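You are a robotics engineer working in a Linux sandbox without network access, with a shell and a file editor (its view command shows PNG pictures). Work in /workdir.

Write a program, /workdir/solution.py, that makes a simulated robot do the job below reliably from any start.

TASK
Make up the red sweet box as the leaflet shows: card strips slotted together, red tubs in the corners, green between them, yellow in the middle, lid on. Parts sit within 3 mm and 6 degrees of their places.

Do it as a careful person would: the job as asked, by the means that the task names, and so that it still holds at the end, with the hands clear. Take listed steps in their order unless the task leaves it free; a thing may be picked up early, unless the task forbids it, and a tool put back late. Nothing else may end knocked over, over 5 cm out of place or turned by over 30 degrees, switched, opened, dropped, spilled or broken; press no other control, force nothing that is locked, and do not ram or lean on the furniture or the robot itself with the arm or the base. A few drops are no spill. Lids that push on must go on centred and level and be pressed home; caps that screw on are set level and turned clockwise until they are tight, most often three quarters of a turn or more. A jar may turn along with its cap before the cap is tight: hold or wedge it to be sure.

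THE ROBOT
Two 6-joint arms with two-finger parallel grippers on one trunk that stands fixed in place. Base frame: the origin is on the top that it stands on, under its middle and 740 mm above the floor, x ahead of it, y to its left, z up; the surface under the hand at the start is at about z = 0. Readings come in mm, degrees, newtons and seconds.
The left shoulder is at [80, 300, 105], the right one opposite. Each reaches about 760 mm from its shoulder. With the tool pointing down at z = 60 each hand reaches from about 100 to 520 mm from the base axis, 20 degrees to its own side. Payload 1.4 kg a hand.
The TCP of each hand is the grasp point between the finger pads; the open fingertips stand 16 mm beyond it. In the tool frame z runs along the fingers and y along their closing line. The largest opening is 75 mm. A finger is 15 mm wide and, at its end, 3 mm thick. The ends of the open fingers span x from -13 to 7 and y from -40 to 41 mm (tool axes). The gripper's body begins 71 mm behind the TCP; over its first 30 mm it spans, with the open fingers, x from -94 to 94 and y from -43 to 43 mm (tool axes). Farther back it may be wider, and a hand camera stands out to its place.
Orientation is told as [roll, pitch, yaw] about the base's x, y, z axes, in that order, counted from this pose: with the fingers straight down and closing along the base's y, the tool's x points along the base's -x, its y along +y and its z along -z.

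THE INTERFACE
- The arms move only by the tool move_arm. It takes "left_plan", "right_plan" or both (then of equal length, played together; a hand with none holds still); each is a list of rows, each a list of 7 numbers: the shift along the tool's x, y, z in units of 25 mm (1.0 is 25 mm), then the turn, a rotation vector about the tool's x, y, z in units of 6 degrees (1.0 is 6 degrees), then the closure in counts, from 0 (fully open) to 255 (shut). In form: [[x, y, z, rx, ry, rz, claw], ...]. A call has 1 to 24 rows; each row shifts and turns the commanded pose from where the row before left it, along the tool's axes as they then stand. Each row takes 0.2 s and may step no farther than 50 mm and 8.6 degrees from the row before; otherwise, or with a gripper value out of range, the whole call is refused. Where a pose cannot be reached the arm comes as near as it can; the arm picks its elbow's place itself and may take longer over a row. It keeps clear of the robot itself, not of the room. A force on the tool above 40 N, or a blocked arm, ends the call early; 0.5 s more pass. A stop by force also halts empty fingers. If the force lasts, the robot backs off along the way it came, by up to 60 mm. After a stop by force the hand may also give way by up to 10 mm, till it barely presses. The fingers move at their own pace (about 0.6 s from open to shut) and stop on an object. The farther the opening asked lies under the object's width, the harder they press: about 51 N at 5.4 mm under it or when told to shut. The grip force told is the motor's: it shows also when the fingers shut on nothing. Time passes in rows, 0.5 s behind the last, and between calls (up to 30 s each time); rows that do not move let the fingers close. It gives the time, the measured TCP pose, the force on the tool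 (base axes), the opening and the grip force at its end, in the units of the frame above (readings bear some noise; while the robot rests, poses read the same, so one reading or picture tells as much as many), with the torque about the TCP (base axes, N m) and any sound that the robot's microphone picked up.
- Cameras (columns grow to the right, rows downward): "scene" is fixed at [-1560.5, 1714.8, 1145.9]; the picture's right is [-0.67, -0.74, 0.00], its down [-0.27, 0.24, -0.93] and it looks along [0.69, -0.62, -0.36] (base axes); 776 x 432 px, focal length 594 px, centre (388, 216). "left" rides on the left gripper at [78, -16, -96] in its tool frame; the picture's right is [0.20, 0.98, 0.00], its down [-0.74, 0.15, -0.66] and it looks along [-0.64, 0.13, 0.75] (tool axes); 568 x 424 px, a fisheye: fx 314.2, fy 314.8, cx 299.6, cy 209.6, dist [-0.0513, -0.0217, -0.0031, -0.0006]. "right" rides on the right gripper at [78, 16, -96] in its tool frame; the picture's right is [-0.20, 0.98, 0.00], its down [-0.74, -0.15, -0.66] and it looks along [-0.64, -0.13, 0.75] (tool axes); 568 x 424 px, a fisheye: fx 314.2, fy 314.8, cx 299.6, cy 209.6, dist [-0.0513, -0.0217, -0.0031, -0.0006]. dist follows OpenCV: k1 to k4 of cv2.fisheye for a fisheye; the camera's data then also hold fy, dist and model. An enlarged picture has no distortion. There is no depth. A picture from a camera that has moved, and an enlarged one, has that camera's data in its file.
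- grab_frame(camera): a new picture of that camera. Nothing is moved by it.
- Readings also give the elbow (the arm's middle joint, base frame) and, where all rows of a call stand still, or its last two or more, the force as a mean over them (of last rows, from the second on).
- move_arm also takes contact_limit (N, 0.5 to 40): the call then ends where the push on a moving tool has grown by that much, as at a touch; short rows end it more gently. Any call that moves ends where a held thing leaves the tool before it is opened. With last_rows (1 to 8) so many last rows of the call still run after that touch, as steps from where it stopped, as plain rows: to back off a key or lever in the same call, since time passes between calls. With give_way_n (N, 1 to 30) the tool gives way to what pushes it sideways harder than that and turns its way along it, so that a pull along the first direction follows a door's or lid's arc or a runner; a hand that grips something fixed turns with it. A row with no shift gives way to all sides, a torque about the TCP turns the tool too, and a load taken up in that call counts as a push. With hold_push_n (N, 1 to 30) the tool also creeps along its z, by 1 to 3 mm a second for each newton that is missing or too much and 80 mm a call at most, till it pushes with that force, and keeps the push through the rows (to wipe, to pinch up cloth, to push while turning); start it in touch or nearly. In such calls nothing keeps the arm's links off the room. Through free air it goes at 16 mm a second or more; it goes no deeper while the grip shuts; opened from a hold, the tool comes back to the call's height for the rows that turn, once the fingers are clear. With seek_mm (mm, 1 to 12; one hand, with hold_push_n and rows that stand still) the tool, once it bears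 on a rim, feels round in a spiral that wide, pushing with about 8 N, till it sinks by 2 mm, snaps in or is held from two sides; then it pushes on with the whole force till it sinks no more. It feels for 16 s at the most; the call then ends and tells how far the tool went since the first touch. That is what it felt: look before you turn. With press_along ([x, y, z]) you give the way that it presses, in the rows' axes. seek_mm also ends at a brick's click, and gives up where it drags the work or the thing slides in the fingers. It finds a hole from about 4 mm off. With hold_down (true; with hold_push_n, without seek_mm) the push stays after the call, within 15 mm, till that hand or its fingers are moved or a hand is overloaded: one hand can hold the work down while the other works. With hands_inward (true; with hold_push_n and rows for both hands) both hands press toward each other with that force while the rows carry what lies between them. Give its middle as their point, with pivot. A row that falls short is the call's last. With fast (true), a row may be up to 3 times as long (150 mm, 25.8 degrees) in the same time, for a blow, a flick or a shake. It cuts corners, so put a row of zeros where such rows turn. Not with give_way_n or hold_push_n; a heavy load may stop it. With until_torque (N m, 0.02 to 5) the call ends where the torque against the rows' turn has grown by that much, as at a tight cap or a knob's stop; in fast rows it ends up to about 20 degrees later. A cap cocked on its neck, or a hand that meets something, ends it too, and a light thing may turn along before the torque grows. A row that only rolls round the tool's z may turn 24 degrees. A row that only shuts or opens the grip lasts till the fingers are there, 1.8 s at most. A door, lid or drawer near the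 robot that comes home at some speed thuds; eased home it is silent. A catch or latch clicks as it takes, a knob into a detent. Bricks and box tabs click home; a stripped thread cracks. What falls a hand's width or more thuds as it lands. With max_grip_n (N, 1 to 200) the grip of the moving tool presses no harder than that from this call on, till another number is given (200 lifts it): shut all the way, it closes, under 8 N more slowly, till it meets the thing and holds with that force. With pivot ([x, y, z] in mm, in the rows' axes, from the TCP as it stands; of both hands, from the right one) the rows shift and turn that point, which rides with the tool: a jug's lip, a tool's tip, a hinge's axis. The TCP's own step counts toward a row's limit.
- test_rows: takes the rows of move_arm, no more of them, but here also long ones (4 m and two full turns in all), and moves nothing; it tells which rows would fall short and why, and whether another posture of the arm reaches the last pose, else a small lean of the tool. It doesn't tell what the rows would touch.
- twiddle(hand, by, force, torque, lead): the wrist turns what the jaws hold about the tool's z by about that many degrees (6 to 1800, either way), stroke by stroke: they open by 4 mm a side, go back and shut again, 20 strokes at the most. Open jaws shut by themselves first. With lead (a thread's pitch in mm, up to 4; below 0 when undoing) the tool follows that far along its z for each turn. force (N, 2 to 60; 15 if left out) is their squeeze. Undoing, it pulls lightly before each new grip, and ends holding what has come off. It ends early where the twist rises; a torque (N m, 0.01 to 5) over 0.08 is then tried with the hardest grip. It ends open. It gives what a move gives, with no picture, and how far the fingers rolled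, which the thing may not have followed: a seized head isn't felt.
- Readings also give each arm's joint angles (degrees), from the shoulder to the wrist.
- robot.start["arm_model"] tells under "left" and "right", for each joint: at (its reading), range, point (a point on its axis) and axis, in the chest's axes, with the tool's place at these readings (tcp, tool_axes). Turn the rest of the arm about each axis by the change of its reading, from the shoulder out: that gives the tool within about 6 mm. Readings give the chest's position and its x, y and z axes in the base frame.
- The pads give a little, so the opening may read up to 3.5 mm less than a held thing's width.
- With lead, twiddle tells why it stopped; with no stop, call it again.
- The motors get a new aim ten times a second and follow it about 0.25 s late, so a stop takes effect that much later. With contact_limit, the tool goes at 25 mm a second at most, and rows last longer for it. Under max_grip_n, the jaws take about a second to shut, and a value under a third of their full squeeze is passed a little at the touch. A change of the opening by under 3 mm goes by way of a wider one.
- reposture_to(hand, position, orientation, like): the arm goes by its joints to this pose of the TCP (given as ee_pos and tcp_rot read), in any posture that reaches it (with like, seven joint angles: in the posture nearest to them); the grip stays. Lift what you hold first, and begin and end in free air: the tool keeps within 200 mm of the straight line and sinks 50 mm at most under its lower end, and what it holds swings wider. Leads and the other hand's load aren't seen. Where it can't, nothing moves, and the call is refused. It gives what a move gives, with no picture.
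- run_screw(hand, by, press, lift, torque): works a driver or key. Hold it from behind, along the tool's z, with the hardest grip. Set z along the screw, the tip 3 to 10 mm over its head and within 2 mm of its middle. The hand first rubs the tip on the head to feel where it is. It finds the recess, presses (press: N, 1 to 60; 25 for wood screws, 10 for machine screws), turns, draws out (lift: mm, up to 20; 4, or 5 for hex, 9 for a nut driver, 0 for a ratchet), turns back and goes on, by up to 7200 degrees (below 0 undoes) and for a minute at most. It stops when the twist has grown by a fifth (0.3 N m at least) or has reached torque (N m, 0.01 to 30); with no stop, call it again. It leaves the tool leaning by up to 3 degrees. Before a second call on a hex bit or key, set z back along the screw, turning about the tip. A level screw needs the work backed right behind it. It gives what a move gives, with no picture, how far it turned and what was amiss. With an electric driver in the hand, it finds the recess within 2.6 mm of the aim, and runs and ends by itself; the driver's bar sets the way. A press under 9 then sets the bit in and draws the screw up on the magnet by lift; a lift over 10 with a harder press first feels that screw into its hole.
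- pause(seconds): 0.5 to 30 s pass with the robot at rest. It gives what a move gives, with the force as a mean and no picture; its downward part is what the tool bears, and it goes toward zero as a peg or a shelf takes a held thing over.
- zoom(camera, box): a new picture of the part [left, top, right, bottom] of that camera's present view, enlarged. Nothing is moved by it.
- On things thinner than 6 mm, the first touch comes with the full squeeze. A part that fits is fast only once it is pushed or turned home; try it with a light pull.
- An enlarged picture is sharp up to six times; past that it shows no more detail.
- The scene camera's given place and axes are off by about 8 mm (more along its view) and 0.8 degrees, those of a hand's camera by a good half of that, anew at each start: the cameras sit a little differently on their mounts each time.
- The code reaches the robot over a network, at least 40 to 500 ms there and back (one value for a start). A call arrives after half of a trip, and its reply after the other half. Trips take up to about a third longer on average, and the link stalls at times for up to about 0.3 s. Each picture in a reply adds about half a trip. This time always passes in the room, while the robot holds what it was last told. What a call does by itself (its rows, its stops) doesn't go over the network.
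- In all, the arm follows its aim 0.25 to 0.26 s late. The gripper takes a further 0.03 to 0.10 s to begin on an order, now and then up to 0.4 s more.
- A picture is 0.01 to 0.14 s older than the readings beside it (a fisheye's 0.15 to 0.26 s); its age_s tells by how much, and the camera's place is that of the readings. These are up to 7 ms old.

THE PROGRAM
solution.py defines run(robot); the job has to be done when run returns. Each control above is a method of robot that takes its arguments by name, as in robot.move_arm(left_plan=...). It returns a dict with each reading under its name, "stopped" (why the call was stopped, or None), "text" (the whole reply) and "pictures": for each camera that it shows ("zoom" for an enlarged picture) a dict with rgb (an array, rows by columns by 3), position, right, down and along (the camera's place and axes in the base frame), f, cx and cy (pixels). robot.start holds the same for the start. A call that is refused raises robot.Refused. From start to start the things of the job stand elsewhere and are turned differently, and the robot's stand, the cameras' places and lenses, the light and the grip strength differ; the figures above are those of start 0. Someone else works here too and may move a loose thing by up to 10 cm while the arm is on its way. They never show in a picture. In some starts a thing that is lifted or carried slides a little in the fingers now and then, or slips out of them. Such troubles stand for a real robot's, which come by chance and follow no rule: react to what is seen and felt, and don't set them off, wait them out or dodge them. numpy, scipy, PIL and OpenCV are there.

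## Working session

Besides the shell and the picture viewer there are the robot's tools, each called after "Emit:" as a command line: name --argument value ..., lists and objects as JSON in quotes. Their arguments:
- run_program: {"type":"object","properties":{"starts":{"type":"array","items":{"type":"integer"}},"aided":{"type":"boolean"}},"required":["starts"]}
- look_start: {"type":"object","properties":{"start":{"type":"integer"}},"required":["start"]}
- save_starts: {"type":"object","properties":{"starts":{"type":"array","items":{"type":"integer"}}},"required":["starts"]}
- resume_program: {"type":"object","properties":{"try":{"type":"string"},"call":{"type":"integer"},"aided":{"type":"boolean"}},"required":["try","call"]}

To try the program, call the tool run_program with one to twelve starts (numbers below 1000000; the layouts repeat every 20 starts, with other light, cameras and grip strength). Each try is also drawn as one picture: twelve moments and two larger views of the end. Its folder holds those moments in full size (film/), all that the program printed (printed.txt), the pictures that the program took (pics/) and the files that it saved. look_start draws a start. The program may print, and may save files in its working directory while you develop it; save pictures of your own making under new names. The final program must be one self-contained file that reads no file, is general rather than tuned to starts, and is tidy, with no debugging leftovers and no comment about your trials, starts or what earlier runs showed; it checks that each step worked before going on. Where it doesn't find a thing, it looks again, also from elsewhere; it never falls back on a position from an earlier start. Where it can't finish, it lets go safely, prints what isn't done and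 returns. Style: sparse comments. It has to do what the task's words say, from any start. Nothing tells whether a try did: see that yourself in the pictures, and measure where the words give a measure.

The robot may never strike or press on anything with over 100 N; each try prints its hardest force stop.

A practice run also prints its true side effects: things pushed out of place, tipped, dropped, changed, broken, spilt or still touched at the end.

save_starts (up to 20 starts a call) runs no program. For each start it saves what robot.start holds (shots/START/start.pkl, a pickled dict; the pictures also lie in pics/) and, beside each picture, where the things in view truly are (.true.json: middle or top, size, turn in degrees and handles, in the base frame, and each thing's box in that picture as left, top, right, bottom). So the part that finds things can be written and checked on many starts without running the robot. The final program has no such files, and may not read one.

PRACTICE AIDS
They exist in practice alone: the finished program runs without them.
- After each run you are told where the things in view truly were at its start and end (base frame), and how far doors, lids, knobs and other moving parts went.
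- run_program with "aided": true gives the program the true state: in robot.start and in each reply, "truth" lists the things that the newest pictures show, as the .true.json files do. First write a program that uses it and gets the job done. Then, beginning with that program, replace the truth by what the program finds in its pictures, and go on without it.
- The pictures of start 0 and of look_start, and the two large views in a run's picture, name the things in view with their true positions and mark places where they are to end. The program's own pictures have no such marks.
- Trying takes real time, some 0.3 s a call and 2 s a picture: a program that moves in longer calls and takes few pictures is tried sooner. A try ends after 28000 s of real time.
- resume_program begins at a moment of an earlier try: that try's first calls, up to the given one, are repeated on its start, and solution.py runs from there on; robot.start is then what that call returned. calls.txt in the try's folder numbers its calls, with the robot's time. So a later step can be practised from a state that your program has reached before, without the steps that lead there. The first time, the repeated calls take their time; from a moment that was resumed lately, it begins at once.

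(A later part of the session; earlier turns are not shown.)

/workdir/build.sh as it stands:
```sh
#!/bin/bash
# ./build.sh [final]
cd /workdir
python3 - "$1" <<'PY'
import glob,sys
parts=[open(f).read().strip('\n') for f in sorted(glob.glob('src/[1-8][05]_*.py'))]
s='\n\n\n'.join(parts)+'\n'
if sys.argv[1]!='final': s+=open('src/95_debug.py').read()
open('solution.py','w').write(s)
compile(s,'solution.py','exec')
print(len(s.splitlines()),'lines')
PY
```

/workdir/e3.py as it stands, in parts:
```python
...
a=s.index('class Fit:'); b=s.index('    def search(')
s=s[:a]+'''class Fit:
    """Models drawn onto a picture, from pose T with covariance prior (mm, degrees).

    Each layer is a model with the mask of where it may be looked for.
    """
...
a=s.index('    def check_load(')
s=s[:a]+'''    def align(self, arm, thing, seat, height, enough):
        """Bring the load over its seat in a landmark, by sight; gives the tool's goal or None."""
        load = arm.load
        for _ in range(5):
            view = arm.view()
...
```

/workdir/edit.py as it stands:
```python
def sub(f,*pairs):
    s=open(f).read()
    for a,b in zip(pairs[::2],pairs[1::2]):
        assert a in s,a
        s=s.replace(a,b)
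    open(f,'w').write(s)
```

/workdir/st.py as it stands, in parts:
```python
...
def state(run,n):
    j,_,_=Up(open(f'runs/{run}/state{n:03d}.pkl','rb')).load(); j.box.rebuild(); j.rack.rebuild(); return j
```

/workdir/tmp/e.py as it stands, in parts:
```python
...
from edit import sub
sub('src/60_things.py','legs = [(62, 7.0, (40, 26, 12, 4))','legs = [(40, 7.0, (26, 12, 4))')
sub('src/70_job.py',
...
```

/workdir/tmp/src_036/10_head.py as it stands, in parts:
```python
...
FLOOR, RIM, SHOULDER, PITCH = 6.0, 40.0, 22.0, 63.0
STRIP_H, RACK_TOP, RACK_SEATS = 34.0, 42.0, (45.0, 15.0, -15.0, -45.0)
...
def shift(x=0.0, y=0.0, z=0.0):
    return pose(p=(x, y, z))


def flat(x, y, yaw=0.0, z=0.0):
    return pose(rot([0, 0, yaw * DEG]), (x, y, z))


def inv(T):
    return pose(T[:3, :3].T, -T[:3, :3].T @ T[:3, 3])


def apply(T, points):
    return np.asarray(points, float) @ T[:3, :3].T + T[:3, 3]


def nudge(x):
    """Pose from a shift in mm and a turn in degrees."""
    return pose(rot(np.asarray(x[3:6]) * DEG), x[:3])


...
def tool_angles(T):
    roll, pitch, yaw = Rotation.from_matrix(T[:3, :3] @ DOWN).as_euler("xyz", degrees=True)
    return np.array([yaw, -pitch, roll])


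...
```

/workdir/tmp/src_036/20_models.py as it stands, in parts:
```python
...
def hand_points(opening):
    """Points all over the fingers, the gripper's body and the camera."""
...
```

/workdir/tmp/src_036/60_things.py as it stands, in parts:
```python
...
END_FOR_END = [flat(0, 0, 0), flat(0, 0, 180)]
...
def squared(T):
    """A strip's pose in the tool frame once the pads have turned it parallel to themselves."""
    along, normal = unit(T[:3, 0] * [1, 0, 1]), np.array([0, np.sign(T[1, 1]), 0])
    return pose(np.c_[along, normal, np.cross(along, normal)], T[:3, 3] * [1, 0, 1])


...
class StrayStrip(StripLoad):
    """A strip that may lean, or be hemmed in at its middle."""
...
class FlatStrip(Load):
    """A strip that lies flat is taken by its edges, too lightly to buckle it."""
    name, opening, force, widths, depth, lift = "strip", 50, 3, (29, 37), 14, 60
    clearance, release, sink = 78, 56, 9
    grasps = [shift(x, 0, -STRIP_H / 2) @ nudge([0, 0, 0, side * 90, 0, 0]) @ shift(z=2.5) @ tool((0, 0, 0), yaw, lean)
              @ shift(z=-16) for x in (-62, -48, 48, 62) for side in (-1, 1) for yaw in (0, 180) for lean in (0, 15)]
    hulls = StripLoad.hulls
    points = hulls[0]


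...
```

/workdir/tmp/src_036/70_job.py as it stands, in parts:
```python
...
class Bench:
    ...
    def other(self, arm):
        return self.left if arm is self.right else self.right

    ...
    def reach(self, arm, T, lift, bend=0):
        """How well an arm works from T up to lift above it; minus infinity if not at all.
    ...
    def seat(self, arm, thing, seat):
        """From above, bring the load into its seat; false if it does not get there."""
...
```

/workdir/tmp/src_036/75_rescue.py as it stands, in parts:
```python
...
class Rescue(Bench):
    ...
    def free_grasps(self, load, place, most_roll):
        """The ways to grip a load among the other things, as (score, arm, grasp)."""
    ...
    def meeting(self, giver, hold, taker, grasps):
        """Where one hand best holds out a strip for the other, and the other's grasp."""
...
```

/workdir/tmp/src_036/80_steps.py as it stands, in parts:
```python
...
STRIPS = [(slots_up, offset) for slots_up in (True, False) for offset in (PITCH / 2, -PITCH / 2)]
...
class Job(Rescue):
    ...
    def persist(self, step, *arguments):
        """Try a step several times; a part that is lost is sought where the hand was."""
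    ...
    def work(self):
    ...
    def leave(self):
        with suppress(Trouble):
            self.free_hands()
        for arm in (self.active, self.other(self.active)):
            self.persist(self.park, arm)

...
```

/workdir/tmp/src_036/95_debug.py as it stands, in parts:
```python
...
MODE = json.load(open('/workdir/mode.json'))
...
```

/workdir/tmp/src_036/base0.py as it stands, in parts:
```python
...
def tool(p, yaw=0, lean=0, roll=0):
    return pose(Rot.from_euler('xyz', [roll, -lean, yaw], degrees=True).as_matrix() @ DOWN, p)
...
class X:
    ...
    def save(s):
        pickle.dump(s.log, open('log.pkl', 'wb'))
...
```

View /workdir/tmp/a.jpg

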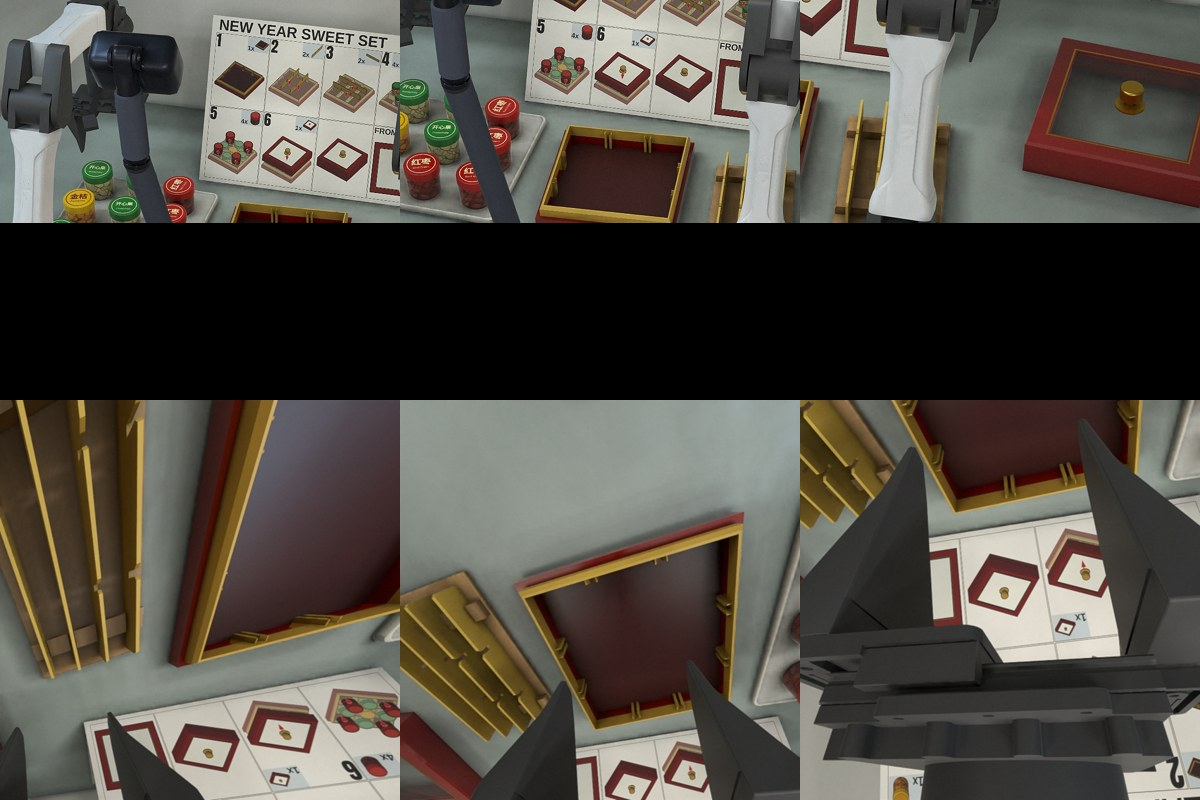

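```bash
cd /workdir && cat st.py && grep -n "def hand_points" -A14 src/*.py && cat x_strips.py && cat > t66.py <<'EOF'
from st import *
j=state('030_start24',382)
load=StrayStrip(False)
seats=[flat(0,0,90)@shift(y=-31.5,z=RIM)@t for t in END_FOR_END]
keys=[(x,side,yaw,lean) for x in (-82,-72,-62,62,72,82) for side in (-1,1) for yaw in (0,180) for lean in (0,15)]
FlatStrip.grasps=[shift(x, 0, -STRIP_H / 2) @ nudge([0, 0, 0, side * 90, 0, 0]) @ shift(z=2.5) @ tool((0, 0, 0), yaw, lean)@ shift(z=-16) for x,side,yaw,lean in keys]
lying=FlatStrip()
place=flat(402,-113,50,36)@nudge([0,0,0,80,0,0])@shift(z=17)
print([(round(w[0]),w[1].hand,keys[[k for k,g in enumerate(lying.grasps) if g is w[2]][0]]) for w in j.free_grasps(lying,place,45)])
for giver in j.arms:
    taker=j.other(giver)
    g=[g for g in load.grasps if abs(g[2,1])<0.1 and abs(g[0,3])<1 and max(j.reach(taker,j.box.place()@seat@inv(squared(inv(g))),40) for seat in seats)>7]
    print(giver.hand,[np.round(tool_angles(x)[:2]).tolist() for x in g])
    for k,hold in zip(keys,lying.grasps):
        if k[0]>0:
            held=apply(hold,hand_points(FlatStrip.release))
            m,gr=j.meeting(giver,hold,taker,g)
            print(k,[round(distance.cdist(held,apply(x,hand_points(30))).min()) for x in g],None if m is None else (m[:3,3].round(),round(j.reach(giver,m@hold,20)),round(j.reach(taker,m@gr,40))))
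EOF
time python3 t66.py
```

```text
from dev import *
import sys,types
class R: Refused=KeyError
class Up(pickle.Unpickler):
    def persistent_load(s,k): return R() if k=='robot' else None
    def find_class(s,m,n):
        return globals()[n] if n in globals() and not m.startswith(('numpy','scipy')) else super().find_class(m,n)
def state(run,n):
    j,_,_=Up(open(f'runs/{run}/state{n:03d}.pkl','rb')).load(); j.box.rebuild(); j.rack.rebuild(); return j
src/20_models.py:130:def hand_points(opening):
src/20_models.py-131-    """Points all over the fingers, the gripper's body and the camera."""
src/20_models.py-132-    sections, points = np.array(FINGER[::-1]), []
src/20_models.py-133-    for z in np.linspace(16, -54, 16):
src/20_models.py-134-        near, far, inner, outer = (np.interp(z, sections[:, 0], column) for column in sections.T[1:])
src/20_models.py-135-        outline = [*np.linspace((near, outer), (far, inner + 1), 5), (near, inner)]
src/20_models.py-136-        points += [(x, side * (opening / 2 + y), z) for x, y in outline for side in (-1, 1)]
src/20_models.py-137-    return np.vstack([points, block(np.linspace(-94, 20, 7), np.linspace(-94, 94, 11), (-71, -100)),
src/20_models.py-138-                      block((45, 70, 94), (-35, -12, 12, 35), (-75, -110))])
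src/20_models.py-139-
src/20_models.py-140-
src/20_models.py-141-def slabs(T, half_x, half_y, zs):
src/20_models.py-142-    """A block in short pieces, which follow the fisheye's bend."""
src/20_models.py-143-    xs, ys = (np.linspace(-half, half, int(half / 28) + 2) for half in (half_x, half_y))
src/20_models.py-144-    return [apply(T, block(x, y, zs)) for x in zip(xs, xs[1:]) for y in zip(ys, ys[1:])]
j = Job(D['robot']); j.prepare()
for s in STRIPS: j.persist(j.insert_strip, *s)
j.leave()
[(16, 'right', (-82, -1, 0, 0)), (16, 'right', (-82, -1, 0, 15)), (16, 'right', (-72, -1, 0, 0)), (16, 'right', (-72, -1, 0, 15)), (16, 'right', (-62, -1, 0, 0)), (16, 'right', (-62, -1, 0, 15)), (14, 'right', (62, -1, 0, 15)), (8, 'right', (72, -1, 0, 15))]
left [[0.0, 10.0], [0.0, 20.0], [180.0, 10.0], [180.0, 20.0]]
(62, -1, 0, 0) [5, 17, 14, 5] (array([300.,   0., 135.]), 19, 18)
(62, -1, 0, 15) [7, 12, 12, 9] None
(62, -1, 180, 0) [5, 7, 9, 5] None
(62, -1, 180, 15) [7, 12, 11, 6] None
(62, 1, 0, 0) [5, 17, 14, 5] None
(62, 1, 0, 15) [7, 12, 12, 9] None
(62, 1, 180, 0) [5, 7, 9, 5] None
(62, 1, 180, 15) [7, 12, 11, 6] None
(72, -1, 0, 0) [11, 17, 22, 10] (array([220.,   0., 135.]), 19, 18)
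(72, -1, 0, 15) [8, 11, 10, 10] None
(72, -1, 180, 0) [9, 8, 5, 9] None
(72, -1, 180, 15) [7, 16, 14, 8] (array([220.,   0., 135.]), 18, 19)
(72, 1, 0, 0) [11, 17, 22, 10] (array([300.,   0., 135.]), 18, 19)
(72, 1, 0, 15) [8, 11, 10, 10] None
(72, 1, 180, 0) [9, 8, 5, 9] None
(72, 1, 180, 15) [7, 16, 14, 8] (array([220.,   0., 135.]), 19, 19)
(82, -1, 0, 0) [7, 22, 31, 14] (array([220.,   0., 135.]), 19, 18)
(82, -1, 0, 15) [7, 16, 13, 7] (array([300.,   0., 135.]), 19, 18)
(82, -1, 180, 0) [5, 6, 9, 5] None
(82, -1, 180, 15) [10, 15, 15, 10] (array([220.,   0., 135.]), 18, 19)
(82, 1, 0, 0) [7, 22, 31, 14] (array([300.,   0., 135.]), 18, 19)
(82, 1, 0, 15) [7, 16, 13, 7] None
(82, 1, 180, 0) [5, 6, 9, 5] None
(82, 1, 180, 15) [10, 15, 15, 10] (array([220.,   0., 135.]), 19, 18)
right [[0.0, 10.0], [0.0, 20.0], [180.0, 10.0], [180.0, 20.0]]
(62, -1, 0, 0) [5, 17, 14, 5] None
(62, -1, 0, 15) [7, 12, 12, 9] None
(62, -1, 180, 0) [5, 7, 9, 5] None
(62, -1, 180, 15) [7, 12, 11, 6] None
(62, 1, 0, 0) [5, 17, 14, 5] (array([300.,   0., 135.]), 19, 19)
(62, 1, 0, 15) [7, 12, 12, 9] None
(62, 1, 180, 0) [5, 7, 9, 5] None
(62, 1, 180, 15) [7, 12, 11, 6] None
(72, -1, 0, 0) [11, 17, 22, 10] (array([300.,   0., 135.]), 18, 19)
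(72, -1, 0, 15) [8, 11, 10, 10] None
(72, -1, 180, 0) [9, 8, 5, 9] None
(72, -1, 180, 15) [7, 16, 14, 8] (array([220.,   0., 135.]), 19, 19)
(72, 1, 0, 0) [11, 17, 22, 10] (array([220.,   0., 135.]), 19, 18)
(72, 1, 0, 15) [8, 11, 10, 10] None
(72, 1, 180, 0) [9, 8, 5, 9] None
(72, 1, 180, 15) [7, 16, 14, 8] (array([220.,   0., 135.]), 18, 19)
(82, -1, 0, 0) [7, 22, 31, 14] (array([300.,   0., 135.]), 18, 19)
(82, -1, 0, 15) [7, 16, 13, 7] None
(82, -1, 180, 0) [5, 6, 9, 5] None
(82, -1, 180, 15) [10, 15, 15, 10] (array([220.,   0., 135.]), 19, 18)
(82, 1, 0, 0) [7, 22, 31, 14] (array([220.,   0., 135.]), 19, 18)
(82, 1, 0, 15) [7, 16, 13, 7] (array([300.,   0., 135.]), 19, 19)
(82, 1, 180, 0) [5, 6, 9, 5] None
(82, 1, 180, 15) [10, 15, 15, 10] (array([220.,   0., 135.]), 18, 19)
real	0m4.607s
user	0m4.694s
sys	0m0.064s
```

```bash
cd /workdir && sed -n 95,182p src/95_debug.py; cat sm.sh; ls -d runs/02[7-9]* runs/030*
```

```text
def _(old, self, arm):
    T = self.T.copy(); old(self, arm); f = D['fit']; overlay(D['view'], [f], 'load'); say('gripped', f'{f.share:.2f}/{f.count}', gap(T, self.T), self.T[:3, 3])
@wrapm(Arm, 'settle')
def _(old, self, T, points=FINGERTIPS, *a, **k):
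    c = D['calls']; b = self.off(T, points); ok = old(self, T, points, *a, **k)
    say(f"settle {b:.1f} -> {self.off(T, points):.1f} in {D['calls'] - c}")
    return ok
@wrapm(Arm, 'line')
def _(old, self, T, step=8.0, free=True):
    ok = old(self, T, step, free)
    if step == 3:
        w = self.where(); say('push', 'z %.1f' % T[2, 3], 'miss', w[:3, 3] - T[:3, 3], gap(T, w)[3:], 'F', np.array(D['last'][self.hand + '_wrist_force']), 'lag', self.chain.inverse(self.aim) - self.q)
    return ok
@wrapm(Arm, 'grip')
def _(old, self, opening, *a, **k):
    w = self.where(); old(self, opening, *a, **k); say('grip', opening, '->', self.opening, D['last'][self.hand + '_grip_force'], 'moved', gap(w, self.where()))
@wrapm(Job, 'take')
def _(old, self, arm, load, grasp, place, *a, **k):
    say('TAKE', load.name, arm.hand, 'at', place[:3, 3], 'tool', tool_angles(place @ grasp)); return old(self, arm, load, grasp, place, *a, **k)
@wrapm(Job, 'check_tubs')
def _(old, self, arm, cells, *a):
    cells = {c: self.box.tubs[c] for c in cells}; old(self, arm, list(cells), *a)
    for c, t in cells.items(): say('CHECK', c, t.top - cell_top(c)[:3, 3] if t.measured else None, c in self.box.tubs)
@wrapm(Job, 'strip_miss')
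def _(old, self, *a):
    r = old(self, *a); f = D['fit']; overlay(D['view'], [f], 'strip'); say('CHECK strip', f'{f.share:.2f}/{f.count}', r); return r
@wrapm(Job, 'notice_lid')
def _(old, self, arm, view):
    T = self.lid; r = old(self, arm, view); f = D['fit']
    if r is None: say('lid NOT FOUND')
    else: overlay(view, [f], 'lid'); say('lid', f'{f.share:.2f}/{f.count}', r[:3, 3], 'change', gap(T, r))
    return r
@wrapm(Job, 'close_box')
def _(old, self):
    old(self); say('CHECK lid', gap(self.box.place() @ shift(z=SHOULDER), self.lid))
import sys, types, os
def register():
    m = types.ModuleType(__name__); m.__dict__.update(globals()); sys.modules[__name__] = m
class Pk(pickle.Pickler):
    def persistent_id(s, o):
        if isinstance(o, Spy): return 'robot'
        if isinstance(o, (Fit, Solid, Line)) or (isinstance(o, types.FunctionType) and '<' in o.__qualname__): return 'none'
class Up(pickle.Unpickler):
    def persistent_load(s, k): return D['robot'] if k == 'robot' else None
@wrapm(Job, 'notice_tubs')
def _(old, self, arm, view):
    seen = old(self, arm, view); say('tubs', ' '.join(f'{t.colour[0]}{t.top.round().astype(int)}'.replace(' ', ',').replace(',,', ',') for t in seen), 'known', len(self.tubs)); return seen
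@wrapm(Job, 'persist')
def _(old, self, step, *a):
    with open(f"state{D['calls']:03d}.pkl", 'wb') as f: Pk(f).dump((self, D['n'], D['calls']))
    def logged(*a):
        try: return step(*a)
        except Trouble as t: say('TROUBLE', t); raise
    return old(self, logged, *a)
@wrapm(Job, 'release')
def _(old, self, arm):
    D['drop'] = None; say('RELEASE', arm.load.name, 'tool', tool_angles(arm.where()), 'load in box', gap(self.box.place(), arm.where() @ arm.load.T)[:5]); old(self, arm)
@wrapm(Looks, 'locate')
def _(old, self, sights, *a):
    T, s = old(self, sights, *a); say('LOCATE', len(sights), T[:3, 3], 'tilt %.0f cap %.0f' % (tilt(T), np.arctan2(T[1, 2], T[0, 2]) / DEG), 'score %.2f' % s); return T, s
@wrapm(Job, 'seek')
def _(old, self, kind):
    r = old(self, kind)
    say('FOUND', kind, r[0][:3, 3], 'tilt %.0f' % tilt(r[0]), 'truth', [(x['centre'], x['yaw'], x['tilt']) for x in D['truth'] or [] if ('card' if kind == 'strip' else ' tub') in x['name'] and 'tray' not in x['name'] and np.linalg.norm(np.array(x['centre']) - r[0][:3, 3]) < 28]); return r
@wrapm(Job, 'free_grasps')
def _(old, self, load, place, *a):
    r = old(self, load, place, *a); say('GRASPS', type(load).__name__, len(r), r and round(r[0][0], 1)); return r
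@wrapm(Job, 'stand')
def _(old, self, arm, grasp):
    G = old(self, arm, grasp); say('STAND', *(['none'] if G is None else [G[:3, 3], tool_angles(G), 'tilt %.0f' % tilt(G @ inv(grasp))])); return G
@wrapm(Job, '__init__')
def _(old, self, robot):
    D['job'] = self; old(self, robot)
_run = run
def run(robot):
    register(); D['robot'] = Spy(robot)
    global RNG; RNG = np.random.default_rng([MODE.get('seed', 0), int(robot.start['pictures']['scene']['rgb'].sum()) % 1000])
    try:
        if robot.start['t'] > 1:
            j, D['n'], D['calls'] = Up(open(open('/workdir/resume.txt').read().strip(), 'rb')).load()
            D['job'] = j; j.box.rebuild(); j.rack.rebuild(); Job.prepare = lambda s: None; ins = Job.insert_strip; Job.insert_strip = lambda s, *a: STRIPS.index(a) < len(s.box.strips) or ins(s, *a)
            j.work()
        elif MODE.get('script'): exec(open('/workdir/' + MODE['script']).read(), globals())
        else: _run(D['robot'])
    except Exception: say(traceback.format_exc()); say('END', traceback.format_exc().splitlines()[-1])
    j = D['job']
    for a in (j.left, j.right): say(a.hand, 'offsets', j.estimate.x[a.offsets], 'footing', j.estimate.x[a.footing], 'tip', j.estimate.x[a.tip])
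    with open('log.pkl', 'wb') as f: pickle.dump(D['log'], f)
#!/bin/bash
# short digest of runs
for r in "$@"; do echo "== $r"; grep -h "CHECK\|TROUBLE\|STOP\|NOT\|SLID\|MOVED\|SOUND\|END\|FOUND\|STAND\|GRASPS" $r/trace.txt | awk '(!/CHECK \(/ || /False/) && !/CHECK strip/ && !/say\(/' | cut -c1-150 | head -${N:-14}
python3 - $r <<'P'
import sys,re,numpy as np
t=open(sys.argv[1]+'/trace.txt').read()
m=[np.hypot(*map(float,x.split()[:2])) for x in re.findall(r'CHECK \(.*?\) \[(.*?)\]',t)]
s=[list(map(float,x.split())) for x in re.findall(r'CHECK strip \S+ \[(.*?)\]',t)]
print('tub misses',np.round(m,1).tolist(),'strip z',[x[2] for x in s],'takes',' '.join(a[0]+b for a,b in re.findall(r'TAKE .*?(left|right) at.*?tool \[\s*\S+\s+-?(\d+)',t)))
P
done
runs/027_start20
runs/028_start22
runs/028_start27
runs/029_start23
runs/029_start28
runs/029_start35
runs/029_start36
runs/030_start24
runs/030_start30
runs/030_start31
```

```bash
cd /workdir && sed -n 1,94p src/95_debug.py | cut -c1-260; cat x_dropstrip.py; for r in runs/029* runs/030*; do echo $r; grep -h "DROP\|TROUBLE\|FOUND\|GRASPS\|END" $r/trace.txt | cut -c1-170 | head -12; done
```

```text
# ================= development only
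import pickle, traceback, functools
from PIL import Image
np.set_printoptions(precision=1, suppress=True, linewidth=200)
D = dict(n=0, calls=0, t=0, log=[], view=None, truth=None)
def say(*a):
    with open('trace.txt', 'a') as f: print(f"[{D['calls']:3d} p{D['n']:<3d}]", *a, file=f)
    if a[0] in ('TROUBLE', 'SOUND', 'END') and 'slipped' not in str(a[1]) and not (MODE.get('quiet') and a[0] != 'END'): print(f"[{D['calls']:3d} p{D['n']:<3d}]", *a)
def overlay(view, fits, tag):
    im = np.clip(view.rgb, 0, 255).astype(np.uint8).copy()
    for f in fits:
        if f is None or not hasattr(f, 'points'): continue
        for u, h in zip(view.project(apply(f.T, f.points)), f.hit):
            cv2.circle(im, tuple(int(round(x)) for x in u), 1, (0, 255, 255) if h else (255, 0, 255), -1)
    Image.fromarray(im).save(f"ov{view.n:03d}_{tag}.jpg", quality=88)
def wrapm(cls, name):
    def deco(f):
        old = getattr(cls, name)
        setattr(cls, name, lambda self, *a, **k: f(old, self, *a, **k))
    return deco
class Spy:
    def __init__(s, r): s.r = r; s.start = r.start; s.Refused = r.Refused
    def __getattr__(s, name):
        def call(**k):
            fake = False
            if name == 'move_arm':
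                key = [x for x in k if 'plan' in x][0]; rows = k[key]; hand = key[:-5]
                if D.get('drop') is not None and getattr(D['job'], hand).load and np.abs(np.array(rows)[:, :6]).max() > 0:
                    if D['drop'] < len(rows):
                        n = D['drop']; rows = k[key] = rows[:n] + [r[:6] + [0.0] for r in rows[n:n + 2]]; fake = True; D['drop'] = None
                    else: D['drop'] -= len(rows)
                for r in rows: D['cmd'] = D['cmd'] @ nudge(np.array(r[:6]) * [25, 25, 25, 6, 6, 6])
            rep = getattr(s.r, name)(**k); D['calls'] += 1; D['last'] = rep
            D['fake'] = fake and not rep['stopped']
            if D['fake']: rep['stopped'] = 'EMULATED: the held thing left the tool'
            if rep.get('truth'): D['truth'] = rep['truth']
            if name == 'move_arm' and (rep['stopped'] or any('reach' in x for x in rep)):
                say('STOP', rep['stopped'], [(x, rep[x]) for x in rep if 'reach' in x])
            for x in rep:
                if 'sound' in x or 'hear' in x: say('SOUND', x, rep[x])
            if rep.get('pictures'): D['pic'] = list(rep['pictures'].values())[0]
            return rep
        return call
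import json
MODE = json.load(open('/workdir/mode.json'))
RNG = np.random.default_rng(MODE.get('seed', 0))
@wrapm(Arm, 'send')
def _(old, self, rows, **k):
    D['cmd'] = D.setdefault('aims', {}).get(self.hand, self.first)
    try: return old(self, rows, **k)
    except Trouble:
        if D['fake']: self.aim = D['cmd']; self.claw = 0.0
        raise
    finally: D['aims'][self.hand] = D['cmd'] if D['fake'] or not (D['last']['stopped'] or any('reach' in x for x in D['last'])) else self.read
@wrapm(Arm, '__init__')
def _(old, self, *a):
    old(self, *a); self.first = self.read
@wrapm(Job, 'take')
def _(old, self, arm, load, *a, **k):
    D['drop'] = None; kind = load.name.split()[-1]
    old(self, arm, load, *a, **k)
    D['takes'] = D.get('takes', 0) + 1
    if type(load).__name__ in ('TubLoad', 'StripLoad', 'LidLoad') and not D.get('dropped') and RNG.random() < MODE.get(kind, 0):
        D['drop'] = int(RNG.integers(*MODE.get('rows', (0, 28)))); D['dropped'] = MODE.get('rest', True)
    else: D['dropped'] = D.get('dropped') and type(load).__name__ not in ('TubLoad', 'StripLoad', 'LidLoad') and kind == 'tub'
@wrapm(Arm, 'view')
def _(old, self, *a, **k):
    v = old(self, *a, **k); D['n'] += 1; v.n = D['n']; D['view'] = v
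    D['log'].append(dict(n=v.n, call=D['calls'], hand=self.hand, pic=D['pic'], mount=self.mount, where=self.where(), q=self.q, opening=self.opening, gains=v.gains,
        load=self.load and (self.load.name, self.load.T.copy()), truth=D['truth'], places={t.name: t.place() for t in (D['job'].box, D['job'].rack)}, lid=D['job'].lid,
        strips=list(D['job'].box.strips), tubs={c: (t.colour, t.top.copy()) for c, t in D['job'].box.tubs.items()}, rack=dict(D['job'].rack.strips)))
    return v
@wrapm(Filter, 'correct')
def _(old, self, predict, fit, *a, **k):
    D['learnt'] = fit; D['corr'] += 1; return old(self, predict, fit, *a, **k)
@wrapm(Fit, 'good')
def _(old, self, *a, **k):
    D['fit'] = self; return old(self, *a, **k)
@wrapm(Job, 'sight')
def _(old, self, arm, thing, view=None):
    D['corr'] = 0; view = view or arm.view(); before = inv(arm.where()) @ thing.place()
    ok = old(self, arm, thing, view)
    if ok:
        f = D['learnt']; overlay(view, [f], thing.name)
        say('sight', arm.hand[0], thing.name, f'{f.share:.2f}/{f.count}', ['', '', 'SURPRISE', 'MOVED'][D['corr']], self.estimate.x[thing.part], 'change', gap(before, inv(arm.where()) @ thing.place()))
    else: say('sight', arm.hand[0], thing.name, 'NOT FOUND')
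    return ok
@wrapm(Load, 'refit')
def _(old, self, arm, view):
    T = self.T; old(self, arm, view); f = D['fit']; g = gap(T, self.T)
    overlay(view, [f], 'load'); say('load', self.name, f'{f.share:.2f}/{f.count}', g, 'NOT SEEN' if T is self.T else 'SLID' if np.abs(g).max() > 2.5 else '')
@wrapm(StripLoad, 'gripped')
j = Job(D['robot']); j.prepare()
RNG = np.random.default_rng(int(j.box.spot()[0]))
for k, s in enumerate(STRIPS):
    MODE['strip'] = float(k >= RNG.integers(0, 3))
    try: j.insert_strip(*s)
    except Trouble as t:
        say('TROUBLE', t); arm = j.busy[0]; spot = arm.where()[:2, 3]
        if arm.load: j.free_hands()
        if isinstance(t, Slipped):
            arm.grip(75); j.rack.strips.pop(max((seat for seat, kind in j.rack.strips.items() if kind == s[0]), key=abs, default=None), None) if len(j.rack.strips) > 3 - k else 0
            for turn in (0, 60, -60):
                j.overlook(arm, spot, turn); v = arm.view()
                say('DROP', spot, [(x['centre'], x['yaw'], x['tilt']) for x in D['truth'] or [] if 'card' in x['name'] and (x['tilt'] > 2 or x['centre'][2] not in (23, 25))])
runs/029_start23
runs/029_start28
[ 60 p19 ] lid NOT FOUND
runs/029_start35
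runs/029_start36
[492 p113] TROUBLE the red tub is not where it was
runs/030_start24
[ 76 p24 ] TROUBLE the strip has slipped from the fingers
[ 89 p28 ] FOUND strip [ 375.9 -151.6   26. ] tilt 2 truth [([369.0, -150.0, 25.0], 0.0, 0)]
[ 89 p28 ] GRASPS StrayStrip 61 16.5
[181 p49 ] TROUBLE the strip has slipped from the fingers
[194 p53 ] FOUND strip [ 377.9 -228.9   39.1] tilt 178 truth [([370.0, -210.0, 25.0], -1.0, 180), ([370.0, -227.0, 37.0], 5.0, 180)]
[194 p53 ] GRASPS StrayStrip 45 16.5
[220 p56 ] TROUBLE the strip needs a better grip
[233 p60 ] FOUND strip [ 368.  -241.7   24.5] tilt 178 truth [([370.0, -240.0, 25.0], -1.0, 180)]
[233 p60 ] GRASPS StrayStrip 56 16.5
[288 p72 ] TROUBLE the strip has slipped from the fingers
[301 p76 ] FOUND strip [ 405.8 -116.3   40.3] tilt 86 truth [([402.0, -113.0, 36.0], 50.0, 80)]
[301 p76 ] GRASPS FlatStrip 8 15.5
runs/030_start30
[ 93 p26 ] TROUBLE the strip has slipped from the fingers
[106 p30 ] FOUND strip [ 267.7 -155.7   22.8] tilt 179 truth [([280.0, -167.0, 23.0], -2.0, 0)]
[106 p30 ] GRASPS StrayStrip 79 16.5
[149 p40 ] TROUBLE the strip has slipped from the fingers
[162 p44 ] FOUND strip [ 291.8 -378.3   25.5] tilt 2 truth [([285.0, -363.0, 25.0], -3.0, 180), ([285.0, -393.0, 25.0], -3.0, 180)]
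[162 p44 ] GRASPS StrayStrip 57 16.5
[312 p76 ] TROUBLE the green tub has slipped from the fingers
[396 p102] FOUND green [345.1   3.8  35.3] tilt 68 truth [([356.0, -10.0, 35.0], -63.0, 67)]
[396 p102] GRASPS FallenTub 77 16.5
[685 p149] TROUBLE the green tub has slipped from the fingers
[739 p159] TROUBLE the green tub has slipped from the fingers
[839 p183] TROUBLE the red tub has slipped from the fingers
runs/030_start31
[ 74 p23 ] TROUBLE the strip has slipped from the fingers
[ 87 p27 ] FOUND strip [331.5 -23.1  27.4] tilt 87 truth [([339.0, -27.0, 26.0], 0.0, 90)]
[ 87 p27 ] GRASPS FlatStrip 18 16.4
[180 p46 ] TROUBLE the strip has slipped from the fingers
[196 p51 ] FOUND strip [ 338.4 -143.6   33.3] tilt 172 truth [([345.0, -148.0, 39.0], 0.0, 0)]
[196 p51 ] GRASPS StrayStrip 65 16.5
[305 p72 ] TROUBLE the strip does not go into its place
[392 p93 ] FOUND strip [ 337.3 -137.1   43.6] tilt 167 truth [([342.0, -149.0, 39.0], 1.0, 0)]
[392 p93 ] GRASPS StrayStrip 92 15.5
[444 p106] TROUBLE the strip has slipped from the fingers
[457 p110] FOUND strip [ 345.9 -295.4   27.2] tilt 0 truth [([348.0, -273.0, 25.0], 1.0, 180), ([349.0, -303.0, 25.0], 1.0, 180)]
[457 p110] GRASPS StrayStrip 55 16.5
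```

```bash
cd /workdir && python3 - <<'EOF'
from edit import sub
sub('src/60_things.py','for x in (-62, -48, 48, 62) for side','for x in (-62, 62, -72, 72) for side')
EOF
./build.sh; ls runs/030_start24/state*; tail -5 runs/030_start24/calls.txt | cut -c1-200; grep -n "" runs/030_start24/trace.txt | tail -12 | cut -c1-200; echo /workdir/runs/030_start24/state382.pkl > resume.txt; sed -n 380,384p runs/030_start24/calls.txt | cut -c1-120
```

```text
2226 lines
runs/030_start24/state000.pkl
runs/030_start24/state002.pkl
runs/030_start24/state004.pkl
runs/030_start24/state018.pkl
runs/030_start24/state043.pkl
runs/030_start24/state057.pkl
runs/030_start24/state063.pkl
runs/030_start24/state066.pkl
runs/030_start24/state130.pkl
runs/030_start24/state170.pkl
runs/030_start24/state276.pkl
runs/030_start24/state382.pkl
runs/030_start24/state384.pkl
380 584.2 s move_arm
381 585.2 s pause
382 585.3 s grab_frame
383 593.9 s move_arm
384 595.0 s pause
169:[359 p94 ] LOCATE 1 [ 380.6 -143.2   41. ] tilt 84 cap -26 score 0.79
170:[369 p97 ] LOCATE 3 [ 406.7 -116.5   38.1] tilt 81 cap 144 score 1.81
171:[369 p97 ] FOUND strip [ 406.7 -116.5   38.1] tilt 81 truth [([402.0, -113.0, 36.0], 50.0, 80)]
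172:[369 p97 ] GRASPS FlatStrip 8 15.5
173:[369 p97 ] TROUBLE the fallen strip cannot be gripped
174:[372 p98 ] LOCATE 1 [422.6 -91.4  48.6] tilt 112 cap 135 score 0.97
175:[382 p101] LOCATE 3 [ 412.6 -111.9   34. ] tilt 99 cap -38 score 1.29
176:[382 p101] FOUND strip [ 412.6 -111.9   34. ] tilt 99 truth [([402.0, -113.0, 36.0], 50.0, 80)]
177:[382 p101] GRASPS FlatStrip 8 15.5
178:[382 p101] TROUBLE the fallen strip cannot be gripped
179:[384 p101] left offsets [ 0.4 -0.5  0.2 -1.9  0.1 -0.5] footing [ 0.1  0.6 -0.2] tip [-1.4 -0.2 -0.4  0.2  0.2  0. ]
180:[384 p101] right offsets [-0.6  0.7 -0.4 -1.9 -1.9 -4.8] footing [ 0.5 -0.4 -0.9] tip [-1.2 -0.2 -0.3 -0.2  0.3 -0.1]
380 584.2 s move_arm
381 585.2 s pause
382 585.3 s grab_frame
383 593.9 s move_arm
384 595.0 s pause
```

Emit:
resume_program --try "030_start24" --call 382 --aided true

```text
start 24: the program crashed; ended at 585 s after 0 calls; force stops 0; side effects: none; picture: runs/037_start24/film.png
truly, at the start (base frame, mm): red sweet box middle [347.0, 2.0, 20.0], turned -94.0 degrees; slotted card strip middle [370.0, -150.0, 25.0], turned 0.0 degrees; slotted card strip middle [370.0, -180.0, 25.0], turned 0.0 degrees; slotted card strip middle [370.0, -210.0, 25.0], turned 0.0 degrees; slotted card strip middle [370.0, -240.0, 25.0], turned 0.0 degrees; pistachio tub middle [291.0, 364.0, 35.0], turned -115.0 degrees; red date tub middle [291.0, 280.0, 35.0], turned -68.0 degrees; red date tub middle [291.0, 196.0, 35.0], turned -71.0 degrees; kumquat tub middle [375.0, 364.0, 35.0], turned -74.0 degrees; pistachio tub middle [375.0, 280.0, 35.0], turned -77.0 degrees; red date tub middle [375.0, 196.0, 35.0], turned -80.0 degrees; pistachio tub middle [463.0, 379.0, 35.0], turned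 30.0 degrees; pistachio tub middle [459.0, 280.0, 35.0], turned -86.0 degrees; red date tub middle [459.0, 196.0, 35.0], turned -89.0 degrees; sweet box lid middle [378.0, -410.0, 36.0], turned -108.0 degrees; white tub tray middle [375.0, 280.0, 7.0], turned -90.0 degrees
truly, at the end (base frame, mm): red sweet box middle [347.0, 2.0, 20.0], turned -94.0 degrees; slotted card strip middle [349.0, 34.0, 23.0], turned -4.0 degrees; slotted card strip middle [344.0, -29.0, 23.0], turned -4.0 degrees; slotted card strip middle [402.0, -113.0, 36.0], turned 50.0 degrees; slotted card strip middle [315.0, 4.0, 23.0], turned 86.0 degrees; pistachio tub middle [291.0, 364.0, 35.0], turned -115.0 degrees; red date tub middle [291.0, 280.0, 35.0], turned -68.0 degrees; red date tub middle [291.0, 196.0, 35.0], turned -71.0 degrees; kumquat tub middle [375.0, 364.0, 35.0], turned -74.0 degrees; pistachio tub middle [375.0, 280.0, 35.0], turned -77.0 degrees; red date tub middle [375.0, 196.0, 35.0], turned -80.0 degrees; pistachio tub middle [463.0, 379.0, 35.0], turned 30.0 degrees; pistachio tub middle [459.0, 280.0, 35.0], turned -86.0 degrees; red date tub middle [459.0, 196.0, 35.0], turned -89.0 degrees; sweet box lid middle [378.0, -410.0, 36.0], turned -108.0 degrees; strip rack middle [370.0, -195.0, 10.0], turned -91.0 degrees
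Traceback (most recent call last):
  File "solution.py", line 2215, in run
    global RNG; RNG = np.random.default_rng([MODE.get('seed', 0), int(robot.start['pictures']['scene']['rgb'].sum()) % 1000])
                                                                      ~~~~~~~~~~~~~~~~~~~~~~~^^^^^^^^^
KeyError: 'scene'
```

```bash
cd /workdir && python3 - <<'EOF'
from edit import sub
sub('src/95_debug.py',"int(robot.start['pictures']['scene']['rgb'].sum()) % 1000]","int(robot.start['pictures']['scene']['rgb'].sum()) % 1000 if robot.start['t'] < 1 else 0]")
sub('src/95_debug.py',"            j.work()\n","            if MODE.get('only_strips'):\n                for s in STRIPS: j.persist(j.insert_strip, *s)\n                j.leave()\n            else: j.work()\n")
EOF
echo '{"only_strips":true}' > mode.json; ./build.sh
```

```text
2229 lines
```

Emit:
resume_program --try "030_start24" --call 382 --aided true

```text
start 24: the program ran to its end; ended at 707 s after 72 calls; force stops 0; side effects: none; picture: runs/038_start24/film.png
truly, at the start (base frame, mm): red sweet box middle [347.0, 2.0, 20.0], turned -94.0 degrees; slotted card strip middle [370.0, -150.0, 25.0], turned 0.0 degrees; slotted card strip middle [370.0, -180.0, 25.0], turned 0.0 degrees; slotted card strip middle [370.0, -210.0, 25.0], turned 0.0 degrees; slotted card strip middle [370.0, -240.0, 25.0], turned 0.0 degrees; pistachio tub middle [291.0, 364.0, 35.0], turned -115.0 degrees; red date tub middle [291.0, 280.0, 35.0], turned -68.0 degrees; red date tub middle [291.0, 196.0, 35.0], turned -71.0 degrees; kumquat tub middle [375.0, 364.0, 35.0], turned -74.0 degrees; pistachio tub middle [375.0, 280.0, 35.0], turned -77.0 degrees; red date tub middle [375.0,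 196.0, 35.0], turned -80.0 degrees; pistachio tub middle [463.0, 379.0, 35.0], turned 30.0 degrees; pistachio tub middle [459.0, 280.0, 35.0], turned -86.0 degrees; red date tub middle [459.0, 196.0, 35.0], turned -89.0 degrees; sweet box lid middle [378.0, -410.0, 36.0], turned -108.0 degrees; white tub tray middle [375.0, 280.0, 7.0], turned -90.0 degrees
truly, at the end (base frame, mm):
```

```bash
cd /workdir && grep -v "settle\|push\|sight" runs/038_start24/trace.txt | cut -c1-190 | head -50; python3 -c "
from PIL import Image
i=Image.open('runs/038_start24/film.png').convert('RGB'); print(i.size); i.thumbnail((1200,1200)); i.save('tmp/a.jpg',quality=85)"
```

```text
[385 p102] LOCATE 1 [ 355.5 -149.1   67.8] tilt 101 cap -130 score 0.92
[395 p105] LOCATE 3 [ 411.4 -113.8   35.3] tilt 82 cap 142 score 1.79
[395 p105] FOUND strip [ 411.4 -113.8   35.3] tilt 82 truth [([402.0, -113.0, 36.0], 50.0, 80)]
[395 p105] GRASPS FlatStrip 7 15.5
[395 p105] TAKE strip right at [ 424.2 -124.1   34.2] tool [46.3 29.9 13.4]
[398 p105] grip 50 -> 50.0 0.0 moved [ 0.5  0.1  0.7 -0.1 -0.   0. ]
[410 p108] grip 0 -> 33.7 7.1 moved [-0.2 -0.1 -0.  -0.  -0.   0.2]
[416 p108] TAKE strip left at [220.3   1.6 136. ] tool [-45.7  14.1 -46.7]
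[419 p108] grip 30 -> 30.3 0.1 moved [ 0.3  0.8  0.4 -0.5  0.2  0.1]
[424 p110] grip 0 -> 1.9 57.9 moved [ 0.3  0.1  0.6 -0.2  0.1  0.1]
[425 p111] gripped 1.00/146 [ 0.4 -0.1 -0.   0.  -0.   0.5] [0.7 0.1 1. ]
[425 p111] RELEASE strip tool [130.7  10.8 -46.1] load in box [-133.9  -11.   136.    25.3   48.3]
[426 p111] grip 56 -> 55.5 0.0 moved [ 0.1  0.2 -0.6  0.2 -0.1 -0. ]
[435 p113] load strip 0.92/133 [ 0.5 -0.   0.1 -0.1  0.8 -0. ] 
[447 p113] RELEASE strip tool [-94.6  19.9   0.2] load in box [31.4  0.1 41.9 -0.6  0.4]
[448 p113] grip 20 -> 20.0 0.0 moved [ 0.1  0.2 -0.  -0.  -0.  -0.1]
[452 p114] CHECK strip 0.95/59 [-0.  -0.   0.9 -0.   0.2 -0. ]
[454 p114] left offsets [ 0.4 -0.2  0.1 -1.8  0.1 -0.6] footing [-0.3  0.5 -0.3] tip [-1.4 -0.1 -0.3  0.3  0.2  0. ]
[454 p114] right offsets [-0.6  0.6 -0.4 -1.8 -1.9 -4.8] footing [ 0.5 -0.4 -0.8] tip [-1.2 -0.2 -0.1 -0.2  0.3 -0.1]
(1280, 1000)
```

View /workdir/tmp/a.jpg

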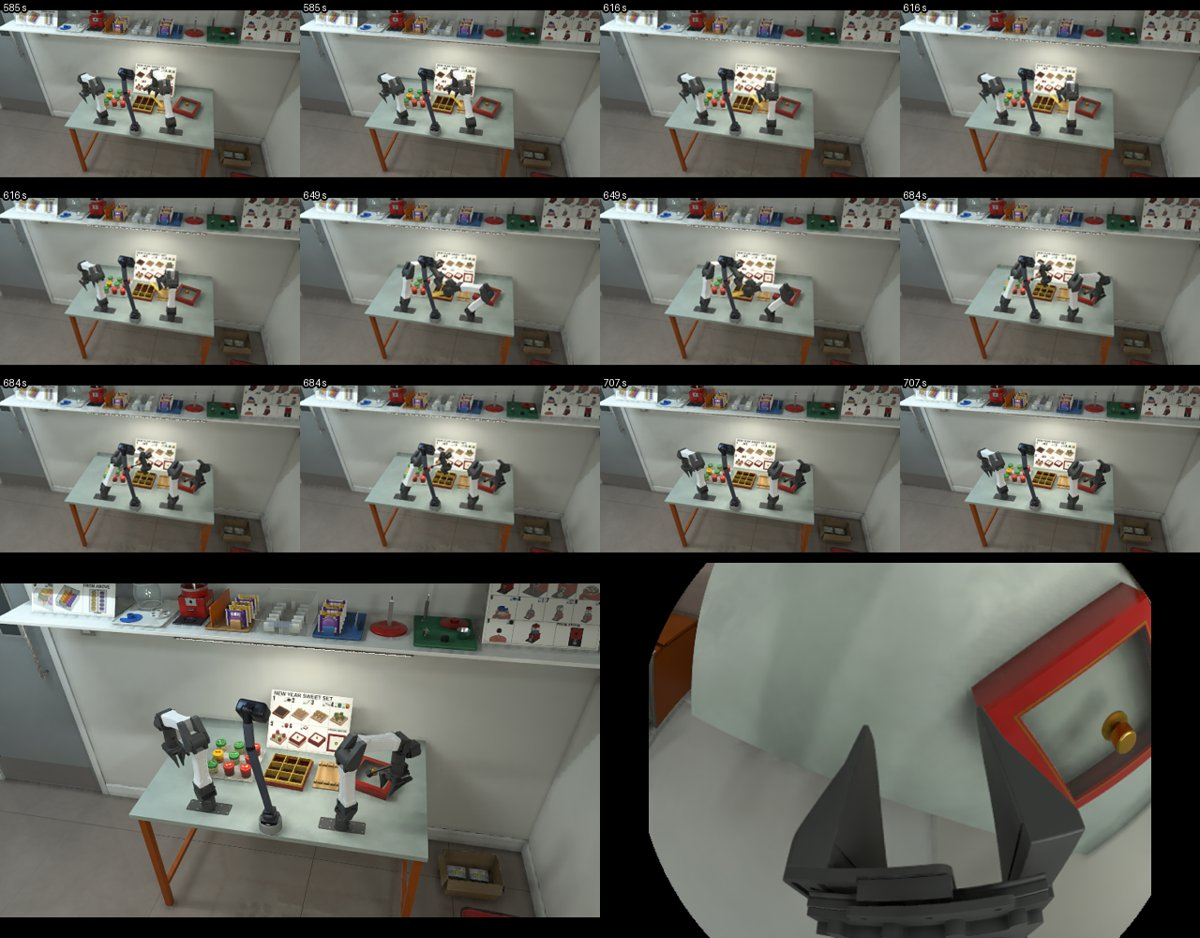

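```bash
cd /workdir && rm -rf tmp/src_038 && cp -r src tmp/src_038 && echo '{"tub":0.25,"strip":0.2,"lid":0.4,"quiet":true,"seed":5}' > mode.json && ./build.sh
```

```text
2229 lines
```

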